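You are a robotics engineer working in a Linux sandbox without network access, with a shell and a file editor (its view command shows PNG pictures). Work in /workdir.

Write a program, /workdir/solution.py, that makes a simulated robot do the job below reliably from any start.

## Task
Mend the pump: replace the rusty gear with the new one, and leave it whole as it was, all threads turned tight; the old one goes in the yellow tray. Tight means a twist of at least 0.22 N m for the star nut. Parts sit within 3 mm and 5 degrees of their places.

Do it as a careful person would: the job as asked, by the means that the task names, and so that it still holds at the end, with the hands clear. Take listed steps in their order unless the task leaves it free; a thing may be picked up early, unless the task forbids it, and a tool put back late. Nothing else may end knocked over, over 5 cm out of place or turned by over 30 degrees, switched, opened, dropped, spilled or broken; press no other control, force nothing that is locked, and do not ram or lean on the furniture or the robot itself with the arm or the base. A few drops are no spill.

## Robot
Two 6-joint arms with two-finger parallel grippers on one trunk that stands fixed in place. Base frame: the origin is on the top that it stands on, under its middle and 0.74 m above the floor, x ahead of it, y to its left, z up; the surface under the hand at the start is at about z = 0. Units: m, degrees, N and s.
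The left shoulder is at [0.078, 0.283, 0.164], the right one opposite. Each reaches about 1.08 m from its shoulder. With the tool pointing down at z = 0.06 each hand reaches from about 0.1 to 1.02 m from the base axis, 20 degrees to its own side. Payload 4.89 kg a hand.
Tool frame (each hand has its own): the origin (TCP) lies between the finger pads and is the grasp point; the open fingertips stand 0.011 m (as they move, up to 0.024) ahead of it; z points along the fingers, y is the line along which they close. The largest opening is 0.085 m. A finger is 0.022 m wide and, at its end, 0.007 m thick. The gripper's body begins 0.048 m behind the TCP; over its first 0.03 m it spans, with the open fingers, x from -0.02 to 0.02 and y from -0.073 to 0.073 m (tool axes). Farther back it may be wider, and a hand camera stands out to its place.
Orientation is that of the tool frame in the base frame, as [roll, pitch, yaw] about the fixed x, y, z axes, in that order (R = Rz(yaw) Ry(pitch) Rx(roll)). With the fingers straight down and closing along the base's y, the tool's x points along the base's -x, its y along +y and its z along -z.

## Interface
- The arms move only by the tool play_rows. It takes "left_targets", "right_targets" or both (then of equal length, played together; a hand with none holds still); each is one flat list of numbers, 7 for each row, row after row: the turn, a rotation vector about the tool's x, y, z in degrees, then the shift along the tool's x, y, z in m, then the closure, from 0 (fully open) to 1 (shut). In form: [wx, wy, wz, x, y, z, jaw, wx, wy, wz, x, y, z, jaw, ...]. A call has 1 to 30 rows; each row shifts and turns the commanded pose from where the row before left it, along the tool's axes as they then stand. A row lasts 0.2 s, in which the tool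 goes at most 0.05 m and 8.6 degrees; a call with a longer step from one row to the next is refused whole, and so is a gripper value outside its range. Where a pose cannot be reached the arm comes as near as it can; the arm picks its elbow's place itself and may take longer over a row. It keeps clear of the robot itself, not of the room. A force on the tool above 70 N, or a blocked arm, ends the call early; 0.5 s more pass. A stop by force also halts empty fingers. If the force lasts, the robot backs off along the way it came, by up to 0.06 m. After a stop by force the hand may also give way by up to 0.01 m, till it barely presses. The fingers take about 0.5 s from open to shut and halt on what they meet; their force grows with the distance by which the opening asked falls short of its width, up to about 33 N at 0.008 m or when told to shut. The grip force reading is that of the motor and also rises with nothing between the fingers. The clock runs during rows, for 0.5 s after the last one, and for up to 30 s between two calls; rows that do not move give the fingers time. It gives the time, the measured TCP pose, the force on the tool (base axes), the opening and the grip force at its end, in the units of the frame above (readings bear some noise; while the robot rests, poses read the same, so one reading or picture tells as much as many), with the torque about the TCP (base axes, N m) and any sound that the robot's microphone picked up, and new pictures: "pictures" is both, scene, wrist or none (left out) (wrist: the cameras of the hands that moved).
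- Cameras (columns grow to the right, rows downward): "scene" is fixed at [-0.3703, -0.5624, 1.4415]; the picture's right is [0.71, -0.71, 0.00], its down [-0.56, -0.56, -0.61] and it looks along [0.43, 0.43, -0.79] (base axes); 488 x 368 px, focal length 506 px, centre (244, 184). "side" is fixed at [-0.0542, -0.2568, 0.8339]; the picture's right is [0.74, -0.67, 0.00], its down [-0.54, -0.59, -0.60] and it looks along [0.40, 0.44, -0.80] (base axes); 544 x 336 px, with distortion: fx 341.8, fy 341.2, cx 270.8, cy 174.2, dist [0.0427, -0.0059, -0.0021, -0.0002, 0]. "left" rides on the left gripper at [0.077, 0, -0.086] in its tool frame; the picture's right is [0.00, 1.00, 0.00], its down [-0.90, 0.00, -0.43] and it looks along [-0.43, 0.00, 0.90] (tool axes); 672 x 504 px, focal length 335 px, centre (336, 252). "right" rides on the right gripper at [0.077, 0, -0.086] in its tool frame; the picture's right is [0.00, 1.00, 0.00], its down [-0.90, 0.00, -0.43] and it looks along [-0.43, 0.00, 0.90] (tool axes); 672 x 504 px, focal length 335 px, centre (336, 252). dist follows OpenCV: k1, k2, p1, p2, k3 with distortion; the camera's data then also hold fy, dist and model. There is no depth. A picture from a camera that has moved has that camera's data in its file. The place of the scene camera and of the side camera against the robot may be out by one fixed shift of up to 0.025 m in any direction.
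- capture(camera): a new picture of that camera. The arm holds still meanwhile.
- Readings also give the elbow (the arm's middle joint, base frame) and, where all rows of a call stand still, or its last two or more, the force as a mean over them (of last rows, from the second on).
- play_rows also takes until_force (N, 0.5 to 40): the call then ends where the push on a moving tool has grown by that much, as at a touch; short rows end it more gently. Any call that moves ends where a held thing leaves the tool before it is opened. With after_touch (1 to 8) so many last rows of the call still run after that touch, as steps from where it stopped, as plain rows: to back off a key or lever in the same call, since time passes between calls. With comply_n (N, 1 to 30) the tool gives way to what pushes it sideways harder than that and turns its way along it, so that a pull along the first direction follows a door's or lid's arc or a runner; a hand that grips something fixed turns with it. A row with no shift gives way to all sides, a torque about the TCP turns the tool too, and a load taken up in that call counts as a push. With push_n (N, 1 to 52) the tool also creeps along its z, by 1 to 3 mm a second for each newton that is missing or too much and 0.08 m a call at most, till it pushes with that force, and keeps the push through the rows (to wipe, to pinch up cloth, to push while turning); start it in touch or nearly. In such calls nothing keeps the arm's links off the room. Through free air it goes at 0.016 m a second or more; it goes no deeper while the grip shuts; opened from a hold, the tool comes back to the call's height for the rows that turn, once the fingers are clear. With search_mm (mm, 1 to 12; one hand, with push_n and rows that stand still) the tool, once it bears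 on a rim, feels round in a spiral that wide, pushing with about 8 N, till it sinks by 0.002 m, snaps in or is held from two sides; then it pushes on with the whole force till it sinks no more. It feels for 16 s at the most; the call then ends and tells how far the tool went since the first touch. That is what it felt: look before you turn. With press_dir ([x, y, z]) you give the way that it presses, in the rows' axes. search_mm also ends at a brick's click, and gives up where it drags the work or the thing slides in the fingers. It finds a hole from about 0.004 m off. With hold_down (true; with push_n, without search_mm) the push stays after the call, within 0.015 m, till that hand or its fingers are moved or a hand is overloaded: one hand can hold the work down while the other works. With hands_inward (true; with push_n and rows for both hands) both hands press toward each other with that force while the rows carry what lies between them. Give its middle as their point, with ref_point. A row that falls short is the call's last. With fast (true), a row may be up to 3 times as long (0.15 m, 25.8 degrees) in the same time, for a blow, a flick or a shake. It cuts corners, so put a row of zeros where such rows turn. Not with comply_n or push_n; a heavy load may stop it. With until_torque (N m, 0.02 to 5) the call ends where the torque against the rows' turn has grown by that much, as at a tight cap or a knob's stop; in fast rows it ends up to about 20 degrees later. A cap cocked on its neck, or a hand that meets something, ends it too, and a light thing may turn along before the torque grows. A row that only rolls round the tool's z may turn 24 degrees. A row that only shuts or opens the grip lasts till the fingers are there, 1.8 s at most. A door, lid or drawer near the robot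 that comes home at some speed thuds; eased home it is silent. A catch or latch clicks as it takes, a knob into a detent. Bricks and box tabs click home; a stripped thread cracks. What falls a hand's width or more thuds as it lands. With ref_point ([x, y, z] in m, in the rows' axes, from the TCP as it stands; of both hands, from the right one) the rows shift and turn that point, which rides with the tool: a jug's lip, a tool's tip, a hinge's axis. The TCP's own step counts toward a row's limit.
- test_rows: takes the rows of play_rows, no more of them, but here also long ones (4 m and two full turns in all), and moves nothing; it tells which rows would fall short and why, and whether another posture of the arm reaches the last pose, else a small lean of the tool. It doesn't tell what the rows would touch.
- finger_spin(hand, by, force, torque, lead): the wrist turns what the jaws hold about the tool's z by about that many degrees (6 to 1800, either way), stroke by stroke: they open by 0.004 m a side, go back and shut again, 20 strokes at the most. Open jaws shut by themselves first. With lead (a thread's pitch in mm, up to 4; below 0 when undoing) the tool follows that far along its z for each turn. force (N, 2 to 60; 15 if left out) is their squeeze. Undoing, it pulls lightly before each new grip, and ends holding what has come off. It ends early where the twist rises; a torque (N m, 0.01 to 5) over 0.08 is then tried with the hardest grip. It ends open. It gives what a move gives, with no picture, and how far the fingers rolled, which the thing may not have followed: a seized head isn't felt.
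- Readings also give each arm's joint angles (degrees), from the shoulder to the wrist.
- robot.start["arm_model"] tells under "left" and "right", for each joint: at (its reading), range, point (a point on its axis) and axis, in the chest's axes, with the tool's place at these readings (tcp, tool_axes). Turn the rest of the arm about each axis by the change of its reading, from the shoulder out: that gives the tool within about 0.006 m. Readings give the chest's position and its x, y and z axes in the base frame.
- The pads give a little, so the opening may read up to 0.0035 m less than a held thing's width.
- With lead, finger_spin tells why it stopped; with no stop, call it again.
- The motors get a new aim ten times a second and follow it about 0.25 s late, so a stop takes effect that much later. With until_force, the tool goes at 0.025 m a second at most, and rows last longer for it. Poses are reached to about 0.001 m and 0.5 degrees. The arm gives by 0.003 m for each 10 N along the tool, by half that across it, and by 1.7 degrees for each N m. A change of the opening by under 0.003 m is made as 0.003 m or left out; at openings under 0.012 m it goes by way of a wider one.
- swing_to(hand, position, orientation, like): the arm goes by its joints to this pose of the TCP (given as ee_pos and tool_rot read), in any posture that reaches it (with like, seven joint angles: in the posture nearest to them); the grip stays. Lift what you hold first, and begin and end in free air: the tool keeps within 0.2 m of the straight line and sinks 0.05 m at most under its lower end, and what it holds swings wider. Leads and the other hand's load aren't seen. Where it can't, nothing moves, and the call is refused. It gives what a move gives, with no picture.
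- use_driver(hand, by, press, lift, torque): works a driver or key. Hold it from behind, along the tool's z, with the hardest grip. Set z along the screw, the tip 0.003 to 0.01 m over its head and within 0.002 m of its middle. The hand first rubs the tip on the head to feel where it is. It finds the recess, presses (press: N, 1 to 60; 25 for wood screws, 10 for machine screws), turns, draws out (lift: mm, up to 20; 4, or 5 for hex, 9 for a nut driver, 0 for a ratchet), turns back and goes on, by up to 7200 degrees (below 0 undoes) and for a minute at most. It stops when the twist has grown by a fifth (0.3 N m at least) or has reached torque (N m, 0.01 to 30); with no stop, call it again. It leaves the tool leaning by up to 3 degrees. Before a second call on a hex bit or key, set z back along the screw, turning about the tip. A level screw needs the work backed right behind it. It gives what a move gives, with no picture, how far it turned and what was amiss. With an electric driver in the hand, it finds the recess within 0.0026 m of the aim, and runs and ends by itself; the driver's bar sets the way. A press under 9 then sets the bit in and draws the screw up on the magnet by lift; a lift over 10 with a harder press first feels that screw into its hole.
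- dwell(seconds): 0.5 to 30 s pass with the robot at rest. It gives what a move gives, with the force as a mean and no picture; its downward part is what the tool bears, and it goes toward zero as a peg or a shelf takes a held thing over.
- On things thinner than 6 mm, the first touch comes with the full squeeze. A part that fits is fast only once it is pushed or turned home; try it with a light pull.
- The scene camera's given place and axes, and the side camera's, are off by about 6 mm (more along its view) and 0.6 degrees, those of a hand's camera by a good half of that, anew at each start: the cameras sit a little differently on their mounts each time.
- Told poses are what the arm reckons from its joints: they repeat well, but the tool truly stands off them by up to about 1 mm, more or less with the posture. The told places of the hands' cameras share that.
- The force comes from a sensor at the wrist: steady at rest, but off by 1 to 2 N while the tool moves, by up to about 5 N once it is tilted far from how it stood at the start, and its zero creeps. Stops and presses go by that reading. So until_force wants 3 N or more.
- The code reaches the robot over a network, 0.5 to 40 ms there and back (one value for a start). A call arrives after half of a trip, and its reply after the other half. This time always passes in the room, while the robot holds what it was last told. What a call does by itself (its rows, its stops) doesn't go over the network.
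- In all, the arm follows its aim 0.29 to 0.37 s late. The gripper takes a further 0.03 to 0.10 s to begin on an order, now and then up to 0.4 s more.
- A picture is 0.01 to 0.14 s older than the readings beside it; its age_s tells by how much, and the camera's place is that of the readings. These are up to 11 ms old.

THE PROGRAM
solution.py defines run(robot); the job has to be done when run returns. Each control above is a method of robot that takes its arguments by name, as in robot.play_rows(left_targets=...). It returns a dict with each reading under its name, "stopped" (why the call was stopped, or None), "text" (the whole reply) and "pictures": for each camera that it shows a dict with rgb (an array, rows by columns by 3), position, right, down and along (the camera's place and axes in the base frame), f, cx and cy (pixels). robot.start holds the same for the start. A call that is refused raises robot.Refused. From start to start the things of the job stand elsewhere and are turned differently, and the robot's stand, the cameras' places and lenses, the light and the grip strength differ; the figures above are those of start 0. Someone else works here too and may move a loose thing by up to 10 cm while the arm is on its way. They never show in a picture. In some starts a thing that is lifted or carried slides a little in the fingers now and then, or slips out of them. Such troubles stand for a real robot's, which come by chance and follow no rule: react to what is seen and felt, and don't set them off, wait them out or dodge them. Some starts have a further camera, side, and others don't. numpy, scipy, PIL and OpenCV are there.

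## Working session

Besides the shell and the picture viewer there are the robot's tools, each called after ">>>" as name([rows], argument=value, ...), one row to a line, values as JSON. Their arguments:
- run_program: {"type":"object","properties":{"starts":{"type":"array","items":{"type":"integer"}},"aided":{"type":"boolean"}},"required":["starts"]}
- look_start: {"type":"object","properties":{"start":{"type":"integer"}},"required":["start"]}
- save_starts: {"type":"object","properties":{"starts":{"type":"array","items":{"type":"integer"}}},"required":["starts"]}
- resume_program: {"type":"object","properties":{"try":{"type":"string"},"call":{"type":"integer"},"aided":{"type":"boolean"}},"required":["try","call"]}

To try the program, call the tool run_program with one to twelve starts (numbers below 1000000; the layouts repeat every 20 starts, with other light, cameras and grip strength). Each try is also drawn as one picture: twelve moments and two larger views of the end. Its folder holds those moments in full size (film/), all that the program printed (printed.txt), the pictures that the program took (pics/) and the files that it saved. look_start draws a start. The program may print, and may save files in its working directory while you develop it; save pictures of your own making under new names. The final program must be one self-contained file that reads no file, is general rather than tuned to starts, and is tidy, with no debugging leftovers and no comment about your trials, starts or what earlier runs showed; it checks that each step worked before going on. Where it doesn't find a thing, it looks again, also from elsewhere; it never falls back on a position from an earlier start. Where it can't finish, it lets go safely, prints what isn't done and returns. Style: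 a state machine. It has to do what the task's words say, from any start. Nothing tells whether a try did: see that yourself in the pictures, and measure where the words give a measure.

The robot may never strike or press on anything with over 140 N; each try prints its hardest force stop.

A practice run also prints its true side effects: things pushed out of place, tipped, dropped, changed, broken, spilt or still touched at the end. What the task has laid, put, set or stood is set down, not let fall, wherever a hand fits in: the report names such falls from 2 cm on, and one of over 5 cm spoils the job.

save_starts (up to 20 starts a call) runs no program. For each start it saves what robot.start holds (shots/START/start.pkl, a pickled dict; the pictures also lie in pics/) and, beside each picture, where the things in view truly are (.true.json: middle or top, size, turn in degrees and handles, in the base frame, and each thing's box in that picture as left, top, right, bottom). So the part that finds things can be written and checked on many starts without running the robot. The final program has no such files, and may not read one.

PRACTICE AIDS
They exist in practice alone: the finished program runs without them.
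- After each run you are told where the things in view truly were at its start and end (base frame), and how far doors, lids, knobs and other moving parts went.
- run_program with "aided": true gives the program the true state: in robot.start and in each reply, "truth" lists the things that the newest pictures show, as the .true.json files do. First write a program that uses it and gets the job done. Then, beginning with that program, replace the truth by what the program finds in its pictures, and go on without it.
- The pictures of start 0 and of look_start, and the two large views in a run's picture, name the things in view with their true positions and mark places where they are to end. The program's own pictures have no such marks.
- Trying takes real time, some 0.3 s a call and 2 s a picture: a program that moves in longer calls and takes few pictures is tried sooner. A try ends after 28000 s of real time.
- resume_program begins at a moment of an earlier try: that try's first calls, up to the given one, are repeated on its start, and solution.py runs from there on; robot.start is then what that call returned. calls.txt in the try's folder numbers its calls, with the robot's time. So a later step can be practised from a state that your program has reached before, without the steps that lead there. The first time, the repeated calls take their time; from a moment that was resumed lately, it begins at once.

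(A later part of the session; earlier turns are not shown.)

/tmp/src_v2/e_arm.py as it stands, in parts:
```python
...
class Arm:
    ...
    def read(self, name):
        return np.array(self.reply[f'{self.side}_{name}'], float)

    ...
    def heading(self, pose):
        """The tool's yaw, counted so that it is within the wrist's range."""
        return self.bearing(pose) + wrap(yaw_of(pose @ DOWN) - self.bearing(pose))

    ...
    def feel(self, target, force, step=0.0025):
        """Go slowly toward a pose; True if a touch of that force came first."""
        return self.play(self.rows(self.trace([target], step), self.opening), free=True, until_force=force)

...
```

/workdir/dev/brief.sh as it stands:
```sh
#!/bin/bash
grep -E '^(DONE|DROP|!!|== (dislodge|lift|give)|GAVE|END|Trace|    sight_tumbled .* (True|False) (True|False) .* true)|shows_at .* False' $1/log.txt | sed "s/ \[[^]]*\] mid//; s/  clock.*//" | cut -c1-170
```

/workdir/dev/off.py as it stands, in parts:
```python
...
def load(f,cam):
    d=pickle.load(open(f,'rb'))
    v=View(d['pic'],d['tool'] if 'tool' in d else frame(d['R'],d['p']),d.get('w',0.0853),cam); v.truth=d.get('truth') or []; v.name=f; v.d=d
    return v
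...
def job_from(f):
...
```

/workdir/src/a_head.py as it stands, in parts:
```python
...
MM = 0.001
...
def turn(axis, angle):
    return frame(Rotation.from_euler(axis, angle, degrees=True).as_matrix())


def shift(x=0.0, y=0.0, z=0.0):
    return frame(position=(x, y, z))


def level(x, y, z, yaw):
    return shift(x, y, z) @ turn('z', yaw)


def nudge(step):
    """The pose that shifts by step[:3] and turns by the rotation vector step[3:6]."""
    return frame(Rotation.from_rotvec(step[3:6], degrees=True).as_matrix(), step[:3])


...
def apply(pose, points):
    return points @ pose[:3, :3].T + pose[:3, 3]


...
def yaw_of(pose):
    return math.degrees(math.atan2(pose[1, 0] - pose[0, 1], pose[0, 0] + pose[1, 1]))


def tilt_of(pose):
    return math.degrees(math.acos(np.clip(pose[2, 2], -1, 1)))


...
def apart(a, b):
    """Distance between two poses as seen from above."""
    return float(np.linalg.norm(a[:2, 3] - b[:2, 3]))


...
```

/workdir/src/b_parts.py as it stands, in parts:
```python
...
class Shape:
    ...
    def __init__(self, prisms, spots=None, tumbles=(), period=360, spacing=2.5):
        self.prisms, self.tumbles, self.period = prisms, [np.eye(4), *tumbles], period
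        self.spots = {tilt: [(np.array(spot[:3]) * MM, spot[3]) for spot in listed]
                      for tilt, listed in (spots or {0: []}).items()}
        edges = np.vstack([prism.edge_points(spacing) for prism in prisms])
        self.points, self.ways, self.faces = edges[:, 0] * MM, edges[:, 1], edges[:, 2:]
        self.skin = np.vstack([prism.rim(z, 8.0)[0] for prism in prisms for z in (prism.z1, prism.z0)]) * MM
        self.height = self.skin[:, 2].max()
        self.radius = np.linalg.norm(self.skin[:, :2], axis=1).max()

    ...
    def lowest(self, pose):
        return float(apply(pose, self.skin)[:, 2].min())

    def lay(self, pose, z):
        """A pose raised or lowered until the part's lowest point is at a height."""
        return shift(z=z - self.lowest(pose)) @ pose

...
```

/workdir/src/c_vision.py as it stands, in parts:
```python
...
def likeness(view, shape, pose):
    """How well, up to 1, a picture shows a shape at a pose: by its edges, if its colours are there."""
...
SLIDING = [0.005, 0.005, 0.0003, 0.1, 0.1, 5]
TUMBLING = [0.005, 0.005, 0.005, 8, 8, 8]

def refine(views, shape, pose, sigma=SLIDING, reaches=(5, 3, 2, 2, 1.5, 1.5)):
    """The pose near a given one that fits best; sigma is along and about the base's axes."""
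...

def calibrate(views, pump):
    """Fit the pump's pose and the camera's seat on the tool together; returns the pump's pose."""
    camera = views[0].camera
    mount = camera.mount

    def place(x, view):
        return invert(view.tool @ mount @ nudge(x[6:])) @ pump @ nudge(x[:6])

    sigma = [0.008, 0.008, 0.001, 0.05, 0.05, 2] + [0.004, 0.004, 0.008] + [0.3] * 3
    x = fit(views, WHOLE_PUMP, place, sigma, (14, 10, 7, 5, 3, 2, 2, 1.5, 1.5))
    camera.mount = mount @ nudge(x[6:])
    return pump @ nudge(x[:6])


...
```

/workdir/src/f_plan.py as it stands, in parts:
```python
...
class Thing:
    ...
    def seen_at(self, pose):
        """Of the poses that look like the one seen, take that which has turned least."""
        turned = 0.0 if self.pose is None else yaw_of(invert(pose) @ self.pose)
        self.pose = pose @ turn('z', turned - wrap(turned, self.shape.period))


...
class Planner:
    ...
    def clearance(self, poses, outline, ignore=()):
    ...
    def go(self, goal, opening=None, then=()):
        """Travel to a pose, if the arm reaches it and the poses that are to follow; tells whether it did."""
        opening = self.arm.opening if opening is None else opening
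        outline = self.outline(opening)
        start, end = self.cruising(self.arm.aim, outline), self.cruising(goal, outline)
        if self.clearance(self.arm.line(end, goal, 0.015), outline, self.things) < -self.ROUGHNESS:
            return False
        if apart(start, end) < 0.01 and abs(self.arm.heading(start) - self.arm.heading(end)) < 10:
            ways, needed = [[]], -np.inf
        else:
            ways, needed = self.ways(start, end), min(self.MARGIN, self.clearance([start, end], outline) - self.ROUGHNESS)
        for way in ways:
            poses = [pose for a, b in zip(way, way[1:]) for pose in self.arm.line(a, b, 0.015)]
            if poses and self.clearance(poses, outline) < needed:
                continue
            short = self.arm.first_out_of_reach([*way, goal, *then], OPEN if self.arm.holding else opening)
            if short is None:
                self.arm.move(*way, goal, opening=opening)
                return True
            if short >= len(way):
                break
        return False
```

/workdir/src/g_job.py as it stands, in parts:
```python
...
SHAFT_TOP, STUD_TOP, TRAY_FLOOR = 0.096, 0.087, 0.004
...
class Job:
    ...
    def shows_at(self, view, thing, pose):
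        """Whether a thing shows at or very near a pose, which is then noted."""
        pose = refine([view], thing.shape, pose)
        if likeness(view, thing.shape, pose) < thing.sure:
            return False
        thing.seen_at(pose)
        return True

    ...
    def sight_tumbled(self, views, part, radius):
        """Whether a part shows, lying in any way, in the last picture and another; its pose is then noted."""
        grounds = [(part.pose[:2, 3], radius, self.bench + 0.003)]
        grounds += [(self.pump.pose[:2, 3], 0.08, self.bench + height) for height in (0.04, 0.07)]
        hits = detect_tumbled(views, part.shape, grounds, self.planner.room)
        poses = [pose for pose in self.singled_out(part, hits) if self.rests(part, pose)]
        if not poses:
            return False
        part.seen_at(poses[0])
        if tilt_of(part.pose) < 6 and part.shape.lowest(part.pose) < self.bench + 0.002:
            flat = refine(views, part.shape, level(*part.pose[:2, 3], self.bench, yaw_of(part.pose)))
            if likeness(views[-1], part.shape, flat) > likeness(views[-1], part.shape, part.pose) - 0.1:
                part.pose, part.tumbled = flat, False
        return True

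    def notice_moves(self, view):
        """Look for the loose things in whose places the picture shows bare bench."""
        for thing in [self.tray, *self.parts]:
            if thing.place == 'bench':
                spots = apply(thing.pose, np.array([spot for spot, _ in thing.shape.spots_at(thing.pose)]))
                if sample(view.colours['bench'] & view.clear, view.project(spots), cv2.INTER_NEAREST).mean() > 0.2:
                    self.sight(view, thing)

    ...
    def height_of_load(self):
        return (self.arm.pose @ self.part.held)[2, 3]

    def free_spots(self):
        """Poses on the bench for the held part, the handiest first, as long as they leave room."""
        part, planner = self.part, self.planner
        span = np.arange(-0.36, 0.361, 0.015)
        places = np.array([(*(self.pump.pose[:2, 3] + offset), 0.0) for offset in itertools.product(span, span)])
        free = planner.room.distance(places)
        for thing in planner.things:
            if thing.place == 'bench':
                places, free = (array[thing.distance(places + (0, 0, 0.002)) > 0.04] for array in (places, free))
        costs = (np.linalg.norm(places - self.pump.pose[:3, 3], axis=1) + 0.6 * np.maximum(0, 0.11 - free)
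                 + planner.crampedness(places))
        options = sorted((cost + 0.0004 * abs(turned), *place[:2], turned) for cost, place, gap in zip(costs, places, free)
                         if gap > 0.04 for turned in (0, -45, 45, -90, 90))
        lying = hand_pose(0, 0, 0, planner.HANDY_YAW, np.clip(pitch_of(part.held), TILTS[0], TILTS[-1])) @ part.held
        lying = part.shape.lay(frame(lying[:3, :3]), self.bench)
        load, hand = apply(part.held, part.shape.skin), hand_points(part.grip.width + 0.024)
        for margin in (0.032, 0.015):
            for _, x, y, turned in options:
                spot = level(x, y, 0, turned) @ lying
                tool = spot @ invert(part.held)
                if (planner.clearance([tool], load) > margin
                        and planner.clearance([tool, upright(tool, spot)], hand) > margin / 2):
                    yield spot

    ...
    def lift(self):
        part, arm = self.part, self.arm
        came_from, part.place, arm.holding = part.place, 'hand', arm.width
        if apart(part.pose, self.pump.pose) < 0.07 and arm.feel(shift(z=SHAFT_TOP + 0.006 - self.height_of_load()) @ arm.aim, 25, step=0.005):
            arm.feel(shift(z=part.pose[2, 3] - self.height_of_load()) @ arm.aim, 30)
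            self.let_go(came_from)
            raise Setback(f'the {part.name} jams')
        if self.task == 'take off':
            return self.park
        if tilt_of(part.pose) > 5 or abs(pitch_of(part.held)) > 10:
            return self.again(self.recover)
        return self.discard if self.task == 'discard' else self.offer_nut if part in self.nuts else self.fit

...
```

```bash
cd /workdir; ls runs/029_start24 | grep -v '^v[0-9]\|^st[0-9]' ; grep -n -i -B12 -A8 "70\b.*N\|force" runs/029_start24/log.txt | grep -v test_rows | cut -c1-260 | head -120
```

```text
calls.txt
film
film.png
log.txt
pics
printed.txt
solution.py
36-    play 3  [ 246.8 -311.6  134.4  -47.1   19.8] e [ 0.1 -0.2 -0.4] F [ 0.5 -0.5 -0.5] Mz 0.00 w 64.0  
37-    play 1  [ 246.9 -311.6  134.3  -47.1   19.9] e [ 0.2 -0.2 -0.5] F [ 0.6 -0.4 -0.4] Mz 0.01 w 84.0  
38-== find ('fit', 'new gear')  clock 429 real 68 cpu 12 call 32
39-    play 21  [ 269.6 -303.   170.    89.9    0.1] e [ 0.1 -0.   0. ] F [-0.9 -0.6  0.5] Mz -0.01 w 84.0  
40-  look 4 [ 269.6 -303.   170.    89.9    0.1] w 84.0
41-    play 37  [ 269.7 -303.5  200.7 -179.8    0.1] e [ 0.1 -0.4  0.6] F [ 0.2 -0.1  0.2] Mz -0.01 w 84.0  
42-  look 5 [ 269.7 -303.5  200.7 -179.8    0.1] w 84.0
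43-    tumbled 7s 0.60 [ 252. -313.   20. -148.   90.] | 0.37 [ 249. -312.   16. -148.   71.] | 0.31 [ 233. -324.   15.  139.  112.] | 0.28 [ 240. -303.   38.  113.  118.]
44-    sight_tumbled new gear True True [ 252.3 -313.3   20.2  122.2   89.9] mid [ 238.8 -298.6   20.3] true [0.239, -0.298, 0.021] -138.0 90
45-== dislodge ('fit', 'new gear')  clock 442 real 91 cpu 19 call 39
46-    out of reach 2 5 [ 240.1 -300.    77.2    0.     0. ]
47-    play 45  [ 240.3 -300.9   77.2  134.9    0. ] e [ 0.1 -0.6  0. ] F [-0.2  0.  -0.2] Mz 0.00 w 0.0  
48:    play 20 {'until_force': 4} [ 240.7 -300.7   64.6  134.9    0. ] e [ 0.6 -0.5 -0. ] F [0.3 0.2 0.4] Mz 0.01 w 0.0 row 7 (right hand): the force on the tool changed by as much as  
49-    play 23 {'push_n': 5} [ 286.4 -300.1   57.8  134.8    0.1] e [0. 0. 0.] F [-0.6  2.1  4.6] Mz -0.04 w 0.0  
50-    play 3  [ 285.8 -300.9  136.8  134.9    0.1] e [-0.3 -0.4 -0.1] F [ 0.2  0.2 -0.3] Mz -0.01 w 0.0  
51-    play 1  [ 285.8 -300.9  136.7  134.9    0. ] e [-0.3 -0.4 -0.2] F [ 0.3  0.1 -0.2] Mz -0.02 w 84.4  
52-== find ('fit', 'new gear')  clock 471 real 124 cpu 19 call 47
53-    play 9  [ 270.  -303.4  170.2   90.2    0.2] e [0.1 0.1 0.1] F [0.  0.1 0. ] Mz 0.00 w 84.4  
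54-  look 6 [ 270.  -303.4  170.2   90.2    0.2] w 84.4
55-    play 37  [ 270.1 -303.7  199.7 -179.9    0.2] e [ 0.1 -0.1 -0.2] F [-0.1 -0.3 -0.1] Mz 0.00 w 84.4  
56-  look 7 [ 270.1 -303.7  199.7 -179.9    0.2] w 84.4
--
81-    out of reach 2 4 [ 261.7 -301.    73.8  134.8   20. ]
82-    out of reach 2 4 [ 261.8 -301.    73.8  134.    20. ]
83-    out of reach 2 4 [ 261.7 -301.    73.8  134.8   20. ]
84-    out of reach 3 4 [ 266.4 -305.8   22.8  134.     0. ]
85-    out of reach 3 4 [ 266.4 -305.8   22.8  134.8    0. ]
86-    out of reach 3 4 [ 266.4 -305.8   22.8  134.     0. ]
87-    out of reach 3 4 [ 266.4 -305.8   22.8  134.8    0. ]
88-    play 23  [ 271.7 -311.5   73.6  -45.2   20. ] e [-0.3  0.2  0.2] F [-0.3 -0.4 -0.2] Mz -0.02 w 63.6  
89-== grasp ('fit', 'new gear')  clock 494 real 165 cpu 25 call 84
90-  look 8 [ 271.7 -311.5   73.6  -45.2   20. ] w 63.6
91-    shows_at new gear True [ 276.  -316.    18.4  123.2   88.5] 0.47 true [0.263, -0.301, 0.021] 45.0 90
92-    play 2  [ 272.6 -311.6   68.1  -46.6   19.6] e [ 0.2  0.5 -0.2] F [ 0.1 -0.5 -0.2] Mz -0.01 w 63.6  
93:    play 12 {'until_force': 5} [ 272.5 -312.5   23.8  -46.6   19.6] e [ 0.1 -0.2  0.3] F [ 0.6 -0.2 -0.4] Mz 0.02 w 63.6  
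94-  look 9 [ 272.5 -312.5   23.8  -46.6   19.6] w 63.6
95-    shows_at new gear True [ 276.1 -316.4   18.4  122.8   88.6] 0.46 true [0.263, -0.301, 0.021] 45.0 90
96:    play 1  [ 272.5 -312.6   24.2  -46.7   20.2] e [0. 0. 0.] F [-0.6 -0.5  2. ] Mz 0.00 w 44.1 row 1 (right hand): the force on the tool passed its limit at 70 
97:!!  Setback stopped in row 1 (right hand): the force on the tool passed its limit at 70 N (the readings are from after the stop); the commanded pose is now the measured one [ 272.5 -312.6   24.2  -46.7  159.8]
98-== recover ('fit', 'new gear')  clock 500 real 173 cpu 26 call 89
99-    play 1  [ 272.5 -312.6   24.1  -46.7   20.2] e [ 0.   0.  -0.1] F [ 0.1  0.3 -0.3] Mz 0.02 w 61.9  
100-    play 4  [ 272.9 -312.6  135.9  -46.7   20.2] e [0.2 0.  0.1] F [ 0.1 -0.5 -0.9] Mz -0.03 w 61.9  
101-    play 1  [ 272.9 -312.6  135.8  -46.7   20.2] e [0.2 0.  0. ] F [ 0.  -0.4 -0.9] Mz -0.02 w 84.0  
102-== find ('fit', 'new gear')  clock 504 real 176 cpu 26 call 92
103-    play 21  [ 276.6 -316.6  170.2   89.9    0.2] e [ 0.2 -0.2  0.1] F [-0.3  0.3 -0.4] Mz 0.00 w 84.0  
104-  look 10 [ 276.6 -316.6  170.2   89.9    0.2] w 84.0
105-    play 37  [ 276.6 -316.2  199.4 -179.6    0.2] e [ 0.1  0.1 -0.4] F [ 0.1 -0.1 -0.8] Mz 0.00 w 84.0  
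106-  look 11 [ 276.6 -316.2  199.4 -179.6    0.2] w 84.0
107-    tumbled 7s 0.58 [ 275. -316.   19. -124.   90.] | 0.36 [ 273. -315.   15. -148.   71.] | 0.31 [ 259. -325.    7.  141.   83.] | 0.31 [ 259. -323.    4.  134.   57.]
108-    sight_tumbled new gear True True [ 275.5 -316.2   18.8  116.1   90.1] mid [ 261.7 -301.7   18.7] true [0.262, -0.302, 0.021] -141.0 90
109-== dislodge ('fit', 'new gear')  clock 517 real 198 cpu 33 call 99
110-    play 28  [ 262.3 -303.5   75.5   -0.1    0.3] e [-0.6 -0.2 -0. ] F [ 0.  -0.1  0. ] Mz 0.02 w 0.0  
111:    play 19 {'until_force': 4} [ 263.3 -303.6   64.8   -0.2    0.3] e [ 0.4 -0.3  0. ] F [ 0.1 -0.3  0.3] Mz 0.01 w 0.0 row 7 (right hand): the force on the tool changed by as much as  
112-    play 23 {'push_n': 5} [ 309.  -303.4   58.5   -0.2    0.3] e [0. 0. 0.] F [-1.1  1.6  2.9] Mz 0.00 w 0.0  
113-    play 3  [ 308.4 -304.2  138.3   -0.2    0.4] e [-0.2 -0.4 -0.3] F [ 0.2 -0.1 -0.9] Mz 0.00 w 0.0  
114-    play 1  [ 308.4 -304.2  138.2   -0.2    0.3] e [-0.2 -0.4 -0.4] F [ 0.3  0.2 -0.7] Mz 0.00 w 84.4  
115-== find ('fit', 'new gear')  clock 541 real 222 cpu 33 call 105
116-    play 15  [ 277.2 -315.9  169.4   90.2    0.2] e [ 0.6  0.  -0.4] F [-0.1  0.4 -0.9] Mz 0.00 w 84.4  
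117-  look 12 [ 277.2 -315.9  169.4   90.2    0.2] w 84.4
118-    play 37  [ 277.1 -316.8  200.3 -179.8    0.4] e [ 0.5 -0.7  0.2] F [-0.4 -0.3 -0.1] Mz 0.00 w 84.4  
119-  look 13 [ 277.1 -316.8  200.3 -179.8    0.4] w 84.4
--
136-== recover ('fit', 'new gear')  clock 565 real 255 cpu 39 call 123
137-    play 3  [ 293.4 -314.1  131.5  -47.1    0.1] e [ 0.3  0.1 -0.5] F [ 0.1 -0.1 -0.8] Mz 0.00 w 63.6  
138-    play 1  [ 293.4 -314.1  131.5  -47.1    0.1] e [ 0.3  0.1 -0.5] F [ 0.  -0.3 -0.8] Mz 0.00 w 84.4  
139-== find ('fit', 'new gear')  clock 567 real 258 cpu 39 call 125
140-    play 21  [ 303.2 -324.7  169.7   90.1    0.1] e [ 0.4  0.1 -0.2] F [-0.7  0.1 -0.5] Mz 0.01 w 84.4  
141-  look 15 [ 303.2 -324.7  169.7   90.1    0.1] w 84.4
142-    play 37  [ 303.4 -324.2  199.6 -179.8    0.2] e [ 0.5  0.5 -0.3] F [-0.1  0.1 -0.3] Mz 0.00 w 84.4  
143-  look 16 [ 303.4 -324.2  199.6 -179.8    0.2] w 84.4
144-    tumbled 5s 0.58 [ 303. -325.   20. -137.   90.] | 0.34 [ 302. -323.   20. -143.   71.] | 0.30 [ 301. -326.   10. -128.  115.] | 0.26 [ 303. -313.    8.  -54.   28.]
145-    sight_tumbled new gear True True [ 303.4 -325.3   19.8  103.3   89.9] mid [ 289.6 -310.8   19.8] true [0.29, -0.31, 0.02] 44.0 90
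146-== dislodge ('fit', 'new gear')  clock 581 real 278 cpu 45 call 132
147-    play 28  [ 291.1 -313.1   76.2    0.1    0.2] e [ 0.1 -0.6  0.2] F [-0.4 -0.1 -0.1] Mz 0.01 w 0.0  
148:    play 20 {'until_force': 4} [ 291.7 -313.1   63.7   -0.     0.2] e [ 0.7 -0.7 -0. ] F [ 0.8 -0.1  0.5] Mz 0.02 w 0.0 row 7 (right hand): the force on the tool changed by as much as  
149-    play 23 {'push_n': 5} [ 330.8 -289.6   57.    -0.     0.2] e [0. 0. 0.] F [ 0.6 -0.3  0.8] Mz 0.01 w 0.0  
150-    play 3  [ 330.2 -289.3  138.2   -0.     0.2] e [-0.3  0.1 -0.4] F [ 0.1  0.3 -0.6] Mz -0.01 w 0.0  
151-    play 1  [ 330.2 -289.2  138.1   -0.     0.2] e [-0.3  0.2 -0.5] F [ 0.1  0.1 -0.6] Mz -0.01 w 84.4  
152-== find ('fit', 'new gear')  clock 603 real 301 cpu 45 call 138
153-    play 15  [ 304.1 -325.7  169.7   89.8    0.3] e [ 0.5 -0.2 -0.2] F [ 0.   0.4 -0.1] Mz 0.00 w 84.4  
154-  look 17 [ 304.1 -325.7  169.7   89.8    0.3] w 84.4
155-    play 37  [ 303.8 -326.   199.3 -179.9    0.1] e [ 0.3 -0.5 -0.5] F [-0.6 -0.2 -0.4] Mz 0.00 w 84.4  
156-  look 18 [ 303.8 -326.   199.3 -179.9    0.1] w 84.4
--
161-    out of reach 3 4 [ 297.4 -303.3   26.2  133.3   58. ]
162-    out of reach 3 4 [ 300.2 -306.2   25.2  -46.7   30. ]
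163-    out of reach 3 4 [ 300.2 -306.2   25.2  -46.7   30. ]
164-    out of reach 3 4 [ 303.1 -309.2   24.3  -46.7   15. ]
165-    out of reach 3 4 [ 303.1 -309.2   24.3  -46.7   15. ]
166-    out of reach 3 4 [ 298.7 -304.7   25.9  133.3   40. ]
167-    out of reach 3 4 [ 298.7 -304.7   25.9  133.3   40. ]
168-    play 22  [ 306.7 -313.    74.3  -46.5    0.3] e [-0.1  0.1  0.5] F [-0.4 -0.3 -0.3] Mz 0.01 w 64.4  
169-== grasp ('fit', 'new gear')  clock 629 real 335 cpu 53 call 155
170-  look 19 [ 306.7 -313.    74.3  -46.5    0.3] w 64.4
171-    shows_at new gear True [ 315.4 -322.5   19.8  107.6   90.1] 0.58 true [0.302, -0.308, 0.021] 43.0 90
172-    play 2  [ 306.9 -313.2   69.1  -47.1    0.3] e [ 0.2 -0.2  0.2] F [ 0.  -0.3 -0.1] Mz 0.01 w 64.4  
173:    play 12 {'until_force': 5} [ 306.8 -313.2   23.   -47.1    0.3] e [ 0.2 -0.1 -0.7] F [-0.2 -0.3 -0.5] Mz 0.01 w 64.4  
174-  look 20 [ 306.8 -313.2   23.   -47.1    0.3] w 64.4
175-    shows_at new gear True [ 315.5 -322.7   20.2  107.3   90.2] 0.65 true [0.302, -0.308, 0.021] 43.0 90
176-    play 1  [ 306.7 -313.3   23.1  -47.1    0.3] e [ 0.1 -0.2 -0.6] F [-0.3 -0.4 -0.2] Mz 0.01 w 40.1  
177-  look 21 [ 306.7 -313.3   23.1  -47.1    0.3] w 40.1
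178-    shows_at new gear True [ 315.  -322.7   20.3  107.    90.1] 0.64 true [0.302, -0.308, 0.02] 43.0 90
179-== lift ('fit', 'new gear')  clock 635 real 346 cpu 53 call 161
180-== recover ('fit', 'new gear')  clock 635 real 346 cpu 53 call 161
181-    play 5  [ 306.7 -313.3  137.7  -47.1    0.3] e [ 0.  -0.2 -0.2] F [-0.2 -0.3 -2.5] Mz -0.01 w 40.1  
--
243-    out of reach 2 11 [305.1 455.3 208.   90.   58. ]
244-    out of reach 2 11 [305.1 455.3 208.   90.   58. ]
245-    out of reach 2 11 [305.1 455.3 208.   90.   58. ]
246-    out of reach 2 11 [305.1 455.3 208.   90.   58. ]
247-    out of reach 1 11 [305.1 455.3 288.  -47.2   0.1]
248-    out of reach 2 11 [305.1 455.3 288.   90.   58. ]
249-    out of reach 2 11 [305.1 455.3 288.   90.   58. ]
250-    out of reach 1 11 [305.9 171.1 288.   90.   58. ]
251-    out of reach 2 11 [305.1 455.3 288.   90.   58. ]
252-    play 25  [  1.2 220.1  81.4  -0.1  58. ] e [-0.1  0.1 -0.2] F [-1.1 -2.7 -2.6] Mz -0.31 w 39.5  
253-  look 22 [  1.2 220.1  81.4  -0.1  58. ] w 39.5
254-    in hand 0.66 [ 12.6  -0.3  -2.8 153.8  90.2] -> [ 12.6  -0.6  -3.6 152.2  91.3]
255:    play 10 {'until_force': 4} [  2.3 219.8  33.9   0.9  59.2] e [ 0.2 -0.3 -0.3] F [-1.  -1.8 -2.3] Mz -0.20 w 39.5  
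256:    play 10 {'until_force': 4} [  2.1 220.1  22.8   0.9  59.2] e [ 0.1 -0.  -0. ] F [-1.2 -1.8 -0.4] Mz -0.20 w 39.5 row 8 (right hand): the force on the tool changed by as much as  
```

```bash
cd /workdir; dev/brief.sh runs/029_start24; sed -n '22,36p;120,136p' runs/029_start24/log.txt | grep -v 'out of reach' | cut -c1-200
```

```text
DONE after setbacks 0 held [ -0.3  -0.1 -47.2  -0.4   0.2]
DROP 1 0.1 0
    sight_tumbled new gear True True [ 236.6 -299.1   17.5] true [0.239, -0.298, 0.021] -138.0 90
    shows_at new gear False [ 250.2 -313.7   17.1  127.1   89. ] 0.29 true [0.239, -0.298, 0.021] -138.0 90
!!  Setback the new gear is no longer where it was [ 246.3 -311.3   72.4  -46.5  160.1]
    sight_tumbled new gear True True [ 238.8 -298.6   20.3] true [0.239, -0.298, 0.021] -138.0 90
== dislodge ('fit', 'new gear')
    sight_tumbled new gear True True [ 261.9 -301.1   18.9] true [0.263, -0.301, 0.021] 45.0 90
!!  Setback stopped in row 1 (right hand): the force on the tool passed its limit at 70 N (the readings are from after the stop); the commanded pose is now the measured o
    sight_tumbled new gear True True [ 261.7 -301.7   18.7] true [0.262, -0.302, 0.021] -141.0 90
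== dislodge ('fit', 'new gear')
    sight_tumbled new gear True True [ 289.1 -310.3   21.7] true [0.29, -0.31, 0.02] 44.0 90
    shows_at new gear False [ 302.7 -324.8   20.   101.5   85.4] 0.42 true [0.29, -0.31, 0.02] 44.0 90
!!  Setback the new gear is no longer where it was [ 293.2 -314.1   75.5  132.9  179.9]
    sight_tumbled new gear True True [ 289.6 -310.8   19.8] true [0.29, -0.31, 0.02] 44.0 90
== dislodge ('fit', 'new gear')
    sight_tumbled new gear True True [ 301.9 -308.    19.6] true [0.302, -0.308, 0.021] 43.0 90
== lift ('fit', 'new gear')
    sight_tumbled new gear True False [ -3.4 219.7  19.5] true [-0.004, 0.22, 0.02] 78.0 0
== lift ('fit', 'new gear')
DONE after setbacks 4.5 held [ -0.   -0.  -47.3  60.5   0.1]
DROP 2 0.1 0
    sight_tumbled new gear True False [ 307.9 -278.7   19.4] true [0.308, -0.278, 0.02] 118.0 0
== lift ('fit', 'new gear')
DONE after setbacks 1 held [ -0.1  -0.  -46.4  89.8   0.2]
DROP 3 0.1 0
    sight_tumbled new gear True True [ 271.1 -229.9   16.3] true [0.271, -0.23, 0.017] -47.0 121
== lift ('fit', 'new gear')
    sight_tumbled new gear True False [  -2.2 -140.1   19.6] true [-0.003, -0.14, 0.02] 166.0 0
== lift ('fit', 'new gear')
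DONE after setbacks 1.5 held [ -0.6   0.  -46.1 180.    0.2]
DROP 4 0.1 0
    sight_tumbled new gear True True [ 307.2 -332.4   17.9] true [0.307, -0.332, 0.017] -166.0 121
== lift ('fit', 'new gear')
!!  Slipped  [ 305.4 -318.5  148.1  -84.   179.7]
    sight_tumbled new gear False True [ 307.1 -332.9   16.7] true [0.291, -0.323, 0.017] -169.0 121
    sight_tumbled new gear True True [ 290.9 -323.4   17.2] true [0.291, -0.323, 0.017] -169.0 121
== lift ('fit', 'new gear')
    sight_tumbled new gear True False [   1.3 -138.2   19. ] true [0.001, -0.138, 0.02] -178.0 0
== lift ('fit', 'new gear')
DONE after setbacks 3.0 held [ -0.5  -0.  -47.  179.7   0.1]
DROP 5 0.1 0
    sight_tumbled new gear False True [ 304.4 -250.8   21.8] true [0.27, -0.413, 0.02] 177.0 0
    sight_tumbled new gear True False [ 270.5 -413.1   19.9] true [0.27, -0.413, 0.02] 177.0 0
== lift ('fit', 'new gear')
== lift ('fit', 'new gear')
DONE after setbacks 1.5 held [ -0.4  -0.2 -46.1 -90.6   0.1]
END real 1877 cpu 242 clock 1127
    play 34  [ 246.3 -311.3   72.4  -47.1   19.9] e [-0.3 -0.1  0.1] F [ 0.  -0.5 -0.1] Mz -0.02 w 64.0  
== grasp ('fit', 'new gear')  clock 426 real 63 cpu 12 call 29
  look 3 [ 246.3 -311.3   72.4  -47.1   19.9] w 64.0
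    shows_at new gear False [ 250.2 -313.7   17.1  127.1   89. ] 0.29 true [0.239, -0.298, 0.021] -138.0 90
!!  Setback the new gear is no longer where it was [ 246.3 -311.3   72.4  -46.5  160.1]
== recover ('fit', 'new gear')  clock 426 real 65 cpu 12 call 30
    play 3  [ 246.8 -311.6  134.4  -47.1   19.8] e [ 0.1 -0.2 -0.4] F [ 0.5 -0.5 -0.5] Mz 0.00 w 64.0  
    tumbled 5s 0.58 [ 303. -325.   20. -138.   85.] | 0.34 [ 314. -309.   11.  -47.   86.] | 0.30 [ 276. -294.   19.   42.   99.] | 0.29 [ 300. -323.   17. -143.   67.]
    sight_tumbled new gear True True [ 302.7 -324.8   20.   101.5   85.4] mid [ 289.1 -310.3   21.7] true [0.29, -0.31, 0.02] 44.0 90
== reach ('fit', 'new gear')  clock 554 real 241 cpu 39 call 112
    play 22  [ 293.2 -314.1   75.5  -47.1    0.1] e [0.2 0.2 0.1] F [-0.5 -0.5 -0.3] Mz 0.00 w 63.6  
== grasp ('fit', 'new gear')  clock 565 real 254 cpu 39 call 122
  look 14 [ 293.2 -314.1   75.5  -47.1    0.1] w 63.6
    shows_at new gear False [ 302.7 -324.8   20.   101.5   85.4] 0.42 true [0.29, -0.31, 0.02] 44.0 90
!!  Setback the new gear is no longer where it was [ 293.2 -314.1   75.5  132.9  179.9]
== recover ('fit', 'new gear')  clock 565 real 255 cpu 39 call 123
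```

```bash
cd /workdir; cat dev/off.py; cat dev/t16.py; cat dev/mkresume.py
```

```text
import sys, pickle, glob, time, os
import numpy as np, cv2
np.set_printoptions(precision=2, suppress=True, linewidth=170)
src=''.join(open(f).read() for f in sorted(glob.glob('/workdir/src/[a-y]_*.py')))
exec(compile(src,'sol','exec'))
def load(f,cam):
    d=pickle.load(open(f,'rb'))
    v=View(d['pic'],d['tool'] if 'tool' in d else frame(d['R'],d['p']),d.get('w',0.0853),cam); v.truth=d.get('truth') or []; v.name=f; v.d=d
    return v
def truth(views,name):
    for v in views:
        for t in v.truth:
            if t['name']==name: return t
def draw(view,items,mask=True,sc=1,img=None):
    im=cv2.resize(view.rgb,None,fx=sc,fy=sc,interpolation=cv2.INTER_CUBIC) if img is None else img
    if mask:
        cs,_=cv2.findContours(view.clear,cv2.RETR_LIST,cv2.CHAIN_APPROX_NONE); cv2.drawContours(im,[c*sc for c in cs],-1,(255,0,255),1)
    for shape,pose in items:
        p=invert(view.eye)@pose; i=view.edges_of(shape,p)
        for u in view.pixels(apply(p,shape.points[i])): cv2.circle(im,tuple(np.round(((u+0.5)*sc-0.5)*16).astype(int)),10,(255,40,0) ,-1,cv2.LINE_AA,4)
    return im
def sheet(ims,cols,out='/workdir/v/m.png',sc=1):
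    h=max(i.shape[0] for i in ims); w=max(i.shape[1] for i in ims)
    M=np.zeros((h*((len(ims)+cols-1)//cols),w*cols,3),np.uint8)
    for k,i in enumerate(ims): M[k//cols*h:k//cols*h+i.shape[0],k%cols*w:k%cols*w+i.shape[1]]=i
    cv2.imwrite(out,cv2.resize(M,None,fx=sc,fy=sc,interpolation=cv2.INTER_AREA)[...,::-1])
def xyw(p): return np.r_[p[:3,3]*1e3,yaw_of(p)]
class Fake:
    class Refused(Exception): pass
    def __init__(s,n): s.start=pickle.load(open('/workdir/shots/%d/start.pkl'%(n%20),'rb'))
def job_from(f):
    d=pickle.load(open(f,'rb')); job=Job(Fake(int(re.search(r'start(\d+)',f).group(1))))
    job.camera.mount, job.camera.bench_hue = d['mount'], d['hue']
    job.steps = job.steps[len(job.steps) - d['steps']:]
    job.sweep = d['sweep']; job.arm.aim, job.arm.opening, job.arm.holding = d['aim'], d['opening'], d['holding']
    for t in job.planner.things:
        t.place, t.pose, held, seat = d['things'][t.name]
        if seat is not None: t.held, t.seat = held, seat
    R = job.planner.room; R.heights = d['heights'].astype(float)
    x, y, z = (R.CORNER[k] + R.CELL * np.arange(R.SIZE[k]) for k in range(3))
    solid = z < R.heights[..., None] - 1e-3
    for box in R.TRUNK:
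        solid[np.ix_(*((axis >= low) & (axis <= high) for axis, (low, high) in zip((x, y, z), box)))] = True
    R.field = (ndimage.distance_transform_edt(~solid) - ndimage.distance_transform_edt(solid)) * R.CELL
    return job
def mapimg(job,sc=3):
    H=job.planner.room.heights
    im=cv2.applyColorMap((np.clip(H/0.3,0,1)*215+40*(H>0)).astype(np.uint8),cv2.COLORMAP_TURBO)[...,::-1].copy()
    im=cv2.resize(im,None,fx=sc,fy=sc,interpolation=cv2.INTER_NEAREST)
    for t in job.planner.things:
        for p in apply(t.pose,t.shape.skin): cv2.circle(im,(int((p[1]+0.6)/0.005*sc),int((p[0]+0.25)/0.005*sc)),0,(255,255,255),-1)
    return im[::-1,::-1].copy()
from off import *
run=sys.argv[1]; job=job_from(glob.glob(run+'/st%03d_*.pk'%int(sys.argv[2]))[0])
part=[p for p in job.parts if sys.argv[3] in p.name][0]
ims=[]
for n in sys.argv[4:]:
    v=load(run+'/v%03d.pkl'%int(n),job.camera)
    pose=refine([v],part.shape,part.pose)
    c=v.project(apply(pose,np.array([0,0,part.shape.height/2]))).astype(int); R=int(part.shape.radius*2.2*v.focal/np.linalg.norm(v.eye[:3,3]-pose[:3,3]))
    im=draw(v,[(part.shape,pose)],sc=3); raw=cv2.resize(v.rgb,None,fx=3,fy=3,interpolation=cv2.INTER_CUBIC)
    hits=[]
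    for s,col in part.shape.spots_at(pose):
        u=v.project(apply(pose,s)); hit=sample(v.colours[col],u,cv2.INTER_NEAREST); hits.append([round(float(t),2) for t in sample(v.tone,u)]); cv2.circle(im,tuple((u*3).astype(int)),4,(0,255,0) if hit else (0,0,255),-1)
    print(n,xyw(pose),'%.2f'%likeness(v,part.shape,pose),np.array(hits).tolist() if os.environ.get('T') else '')
    for i in (im,raw):
        i=cv2.copyMakeBorder(i,600,600,600,600,cv2.BORDER_CONSTANT)
        ims.append(cv2.resize(i[600+3*(c[1]-R):600+3*(c[1]+R),600+3*(c[0]-R):600+3*(c[0]+R)],(300,300)))
sheet(ims[::2]+ims[1::2],len(ims)//2)
# usage: mkresume.py run/stNNN_state.pk [state] -> dev/x_resume.py (self-contained)
import sys,pickle,base64,zlib
d=pickle.load(open(sys.argv[1],'rb'))
if len(sys.argv)>2: d['state']=sys.argv[2]
blob=base64.b64encode(zlib.compress(pickle.dumps(d))).decode()
open('/workdir/dev/x_resume.py','w').write('''
import base64, zlib
_D = pickle.loads(zlib.decompress(base64.b64decode(%r)))
def RESUME(job):
    d = _D
    job.camera.mount, job.camera.bench_hue = d['mount'], d['hue']
    job.steps = job.steps[len(job.steps) - d['steps']:]
    job.sweep = d['sweep']; job.arm.aim, job.arm.opening, job.arm.holding = d['aim'], d['opening'], d['holding']
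    for t in job.planner.things:
        t.place, t.pose, held, seat = d['things'][t.name]
        if seat is not None: t.held, t.seat = held, seat
    R = job.planner.room; R.heights = d['heights'].astype(float)
    x, y, z = (R.CORNER[k] + R.CELL * np.arange(R.SIZE[k]) for k in range(3))
    solid = z < R.heights[..., None] - 1e-3
    for box in R.TRUNK:
        solid[np.ix_(*((axis >= low) & (axis <= high) for axis, (low, high) in zip((x, y, z), box)))] = True
    R.field = (ndimage.distance_transform_edt(~solid) - ndimage.distance_transform_edt(solid)) * R.CELL
    def first():
        job.restart = job.begin_step
        if 'HOOK' in globals(): return HOOK(job)
        return getattr(job, d['state'])
    job.restart = first
''' % blob)
print(d['call'], d['state'])
```

```bash
cd /workdir; python3 - <<'E'
import re
p='src/g_job.py'; s=open(p).read()
old=s[s.index("        part.seen_at(poses[0])\n        if tilt_of(part.pose) < 6"):s.index("    def notice_moves")]
new='''        part.seen_at(poses[0])
        shape = part.shape
        if shape.lowest(part.pose) < self.bench + 0.003:
            flat = refine(views, shape, level(*part.pose[:2, 3], self.bench, yaw_of(part.pose)))
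            if tilt_of(part.pose) < 6 and likeness(views[-1], shape, flat) > likeness(views[-1], shape, part.pose) - 0.1:
                part.pose, part.tumbled = flat, False
            else:
                rolled = [refine(views, shape, shape.lay(part.pose @ turn('z', spin), self.bench), ROLLING)
                          for spin in (0, -10, 10)]
                best = max(rolled, key=lambda pose: sum(likeness(view, shape, pose) for view in views))
                part.pose = shape.lay(best, self.bench)
        return True

'''
s=s.replace(old,new)
s=s.replace('''        pose = refine([view], thing.shape, pose)
        if likeness(view, thing.shape, pose) < thing.sure:
            return False
        thing.seen_at(pose)
''','''        lowest = thing.shape.lowest(pose)
        pose = refine([view], thing.shape, pose, ROLLING if thing.tumbled else SLIDING)
        if likeness(view, thing.shape, pose) < thing.sure:
            return False
        thing.seen_at(thing.shape.lay(pose, lowest))
''')
open(p,'w').write(s)
p='src/c_vision.py'; s=open(p).read()
s=s.replace("TUMBLING = [","ROLLING = [0.005, 0.005, 0.0003, 3, 3, 5]\nTUMBLING = [")
open(p,'w').write(s)
E
cat > dev/t19.py <<'E'
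from off import *
run='/workdir/runs/029_start24'
job=job_from(sorted(glob.glob(run+'/st*_find.pk'))[0])
part=job.new_gear
for vs,later in [((1,2),(3,)),((4,5),()),((6,7),(8,9)),((10,11),()),((12,13),(14,)),((17,18),(19,20,21))]:
    views=[load(run+'/v%03d.pkl'%n,job.camera) for n in vs]
    t=[t for t in views[-1].truth if t['name']=='new gear' or 'new' in t['name']][0]
    part.pose=level(*t['centre'][:2],0,0); part.tumbled=True; part.place='bench'
    r=job.sight_tumbled(views,part,0.15)
    print(vs,r,apply(part.pose,np.array([0,0,0.02]))*1e3,'tilt %.1f'%tilt_of(part.pose),t['centre'],[round(likeness(v,part.shape,part.pose),2) for v in views])
    for n in later:
        v=load(run+'/v%03d.pkl'%n,job.camera)
        r=job.shows_at(v,part,part.pose)
        print('    ',n,r,apply(part.pose,np.array([0,0,0.02]))*1e3,'tilt %.1f'%tilt_of(part.pose),round(likeness(v,part.shape,part.pose),2))
E
cd dev; python3 t19.py
```

```text
(1, 2) True [ 238.51 -298.44   18.63] tilt 90.1 [0.239, -0.298, 0.021] [0.58, 0.56]
     3 True [ 238.77 -298.47   18.64] tilt 90.1 0.53
(4, 5) True [ 238.58 -298.38   18.64] tilt 90.0 [0.239, -0.298, 0.021] [0.58, 0.55]
(6, 7) True [ 261.99 -301.06   19.21] tilt 88.3 [0.263, -0.301, 0.021] [0.55, 0.52]
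     8 True [ 262.62 -301.19   18.63] tilt 90.0 0.53
     9 True [ 262.62 -301.29   18.62] tilt 90.0 0.51
(10, 11) True [ 261.44 -301.97   18.63] tilt 90.0 [0.262, -0.302, 0.021] [0.58, 0.57]
(12, 13) True [ 288.68 -310.44   20.61] tilt 84.9 [0.29, -0.31, 0.02] [0.48, 0.61]
     14 True [ 288.96 -310.37   18.66] tilt 89.9 0.35
(17, 18) True [ 301.66 -307.85   18.1 ] tilt 90.2 [0.302, -0.308, 0.021] [0.56, 0.54]
     19 True [ 302.38 -308.44   17.97] tilt 90.8 0.56
     20 True [ 302.72 -309.17   18.01] tilt 91.6 0.48
     21 True [ 302.33 -308.88   17.89] tilt 91.4 0.45
```

```bash
cd /workdir; python3 - <<'E'
p='src/b_parts.py'; s=open(p).read()
s=s.replace('''        self.height = self.skin[:, 2].max()
''','''        self.corners = np.array([(x, y, z) for prism in prisms if not prism.hole for x, y in prism.outline
                                 for z in (prism.z1, prism.z0)]) * MM
        self.height = self.skin[:, 2].max()
''')
s=s.replace("return float(apply(pose, self.skin)[:, 2].min())","return float(apply(pose, self.corners)[:, 2].min())")
open(p,'w').write(s)
E
cd dev; echo 'print(job.bench)' >> t19.py; python3 t19.py
```

```text
(1, 2) True [ 238.7  -298.48   19.76] tilt 90.0 [0.239, -0.298, 0.021] [0.59, 0.6]
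     3 True [ 238.68 -298.23   19.76] tilt 90.2 0.56
(4, 5) True [ 238.72 -298.53   19.76] tilt 90.0 [0.239, -0.298, 0.021] [0.61, 0.6]
(6, 7) True [ 262.47 -301.36   19.83] tilt 89.8 [0.263, -0.301, 0.021] [0.58, 0.58]
     8 True [ 262.56 -301.07   19.76] tilt 90.1 0.58
     9 True [ 262.45 -300.99   19.76] tilt 90.2 0.53
(10, 11) True [ 261.67 -302.01   19.75] tilt 90.0 [0.262, -0.302, 0.021] [0.61, 0.58]
(12, 13) True [ 288.81 -310.46   21.32] tilt 85.0 [0.29, -0.31, 0.02] [0.5, 0.63]
     14 False [ 288.81 -310.46   21.32] tilt 85.0 0.34
(17, 18) True [ 301.9  -308.01   19.57] tilt 90.1 [0.302, -0.308, 0.021] [0.57, 0.59]
     19 True [ 301.94 -307.84   19.49] tilt 90.8 0.61
     20 True [ 302.03 -308.01   19.49] tilt 91.0 0.56
     21 True [ 301.77 -308.14   19.45] tilt 90.9 0.66
-0.0005538375758309915
```

```bash
cd /workdir; python3 - <<'E'
p='src/g_job.py'; s=open(p).read()
old=s[s.index("        part.seen_at(poses[0])\n        shape = part.shape"):s.index("    def notice_moves")]
new='''        part.seen_at(poses[0])
        if part.shape.lowest(part.pose) < self.bench + 0.003:
            part.pose = settle_on(views, part.shape, part.pose, self.bench)
            part.tumbled = tilt_of(part.pose) > 3
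        return True

'''
s=s.replace(old,new)
open(p,'w').write(s)
p='src/c_vision.py'; s=open(p).read()
s=s.replace('''def calibrate(views''','''def settle_on(views, shape, pose, height):
    """The best fit near a pose of a part that touches a level surface."""
    if tilt_of(pose) < 6:
        fits = [pose, refine(views, shape, level(*pose[:2, 3], height, yaw_of(pose)))]
        scores = [likeness(views[-1], shape, fitted) for fitted in fits]
        return fits[int(scores[1] > scores[0] - 0.1)]
    axis = np.cross(pose[:3, 2], (0, 0, 1))
    axis = pose[:3, :3].T @ axis / (np.linalg.norm(axis) + 1e-9)
    starts = [pose @ nudge(np.r_[0, 0, 0, tip * axis]) @ turn('z', spin) for tip in (0, -5, 5) for spin in (0, -10, 10)]
    fits = [shape.lay(refine(views, shape, shape.lay(start, height), ROLLING), height) for start in starts]
    return max(fits, key=lambda fitted: sum(likeness(view, shape, fitted) for view in views))


def calibrate(views''')
open(p,'w').write(s)
E
cd dev; time python3 t19.py
```

```text
(1, 2) True [ 238.66 -298.52   19.75] tilt 90.0 [0.239, -0.298, 0.021] [0.59, 0.6]
     3 True [ 238.66 -298.23   19.75] tilt 90.2 0.55
(4, 5) True [ 238.72 -298.53   19.76] tilt 90.0 [0.239, -0.298, 0.021] [0.61, 0.6]
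(6, 7) True [ 262.5  -301.41   19.76] tilt 90.2 [0.263, -0.301, 0.021] [0.59, 0.58]
     8 True [ 262.58 -301.09   19.76] tilt 90.2 0.57
     9 True [ 262.46 -301.     19.76] tilt 90.2 0.53
(10, 11) True [ 261.66 -302.02   19.76] tilt 90.1 [0.262, -0.302, 0.021] [0.61, 0.58]
(12, 13) True [ 289.13 -310.21   21.13] tilt 84.6 [0.29, -0.31, 0.02] [0.5, 0.63]
     14 True [ 289.04 -310.15   19.31] tilt 90.3 0.38
(17, 18) True [ 301.9  -308.01   19.57] tilt 90.1 [0.302, -0.308, 0.021] [0.57, 0.59]
     19 True [ 301.94 -307.84   19.49] tilt 90.8 0.61
     20 True [ 302.03 -308.01   19.49] tilt 91.0 0.56
     21 True [ 301.77 -308.14   19.45] tilt 90.9 0.66
-0.0005538375758309915
real	0m58.537s
user	0m59.525s
sys	0m1.112s
```

```bash
cd /workdir; python3 - <<'E'
p='src/g_job.py'; s=open(p).read()
s=s.replace('''        if apart(part.pose, self.pump.pose) < 0.07 and arm.feel(shift(z=SHAFT_TOP + 0.006 - self.height_of_load()) @ arm.aim, 25, step=0.005):
''','''        clear = shift(z=SHAFT_TOP + 0.006 - self.height_of_load()) @ arm.aim
        if apart(part.pose, self.pump.pose) < 0.07 and arm.feel(clear, 25, step=0.005):
''')
s=s.replace('''        options = sorted((cost + 0.0004 * abs(turned), *place[:2], turned) for cost, place, gap in zip(costs, places, free)
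                         if gap > 0.04 for turned in (0, -45, 45, -90, 90))
''','''        options = sorted((cost + 0.0004 * abs(turned), *place[:2], turned) for turned in (0, -45, 45, -90, 90)
                         for cost, place, gap in zip(costs, places, free) if gap > 0.04)
''')
open(p,'w').write(s)
p='src/f_plan.py'; s=open(p).read()
s=s.replace('''        if apart(start, end) < 0.01 and abs(self.arm.heading(start) - self.arm.heading(end)) < 10:
            ways, needed = [[]], -np.inf
        else:
            ways, needed = self.ways(start, end), min(self.MARGIN, self.clearance([start, end], outline) - self.ROUGHNESS)
        for way in ways:
''','''        there = apart(start, end) < 0.01 and abs(self.arm.heading(start) - self.arm.heading(end)) < 10
        needed = min(self.MARGIN, self.clearance([start, end], outline) - self.ROUGHNESS)
        for way in [[]] if there else self.ways(start, end):
''')
open(p,'w').write(s)
E
awk 'length>120{print FILENAME": "FNR": "length}' src/*.py; ./build.sh dev
```

```text
1752 solution.py
```

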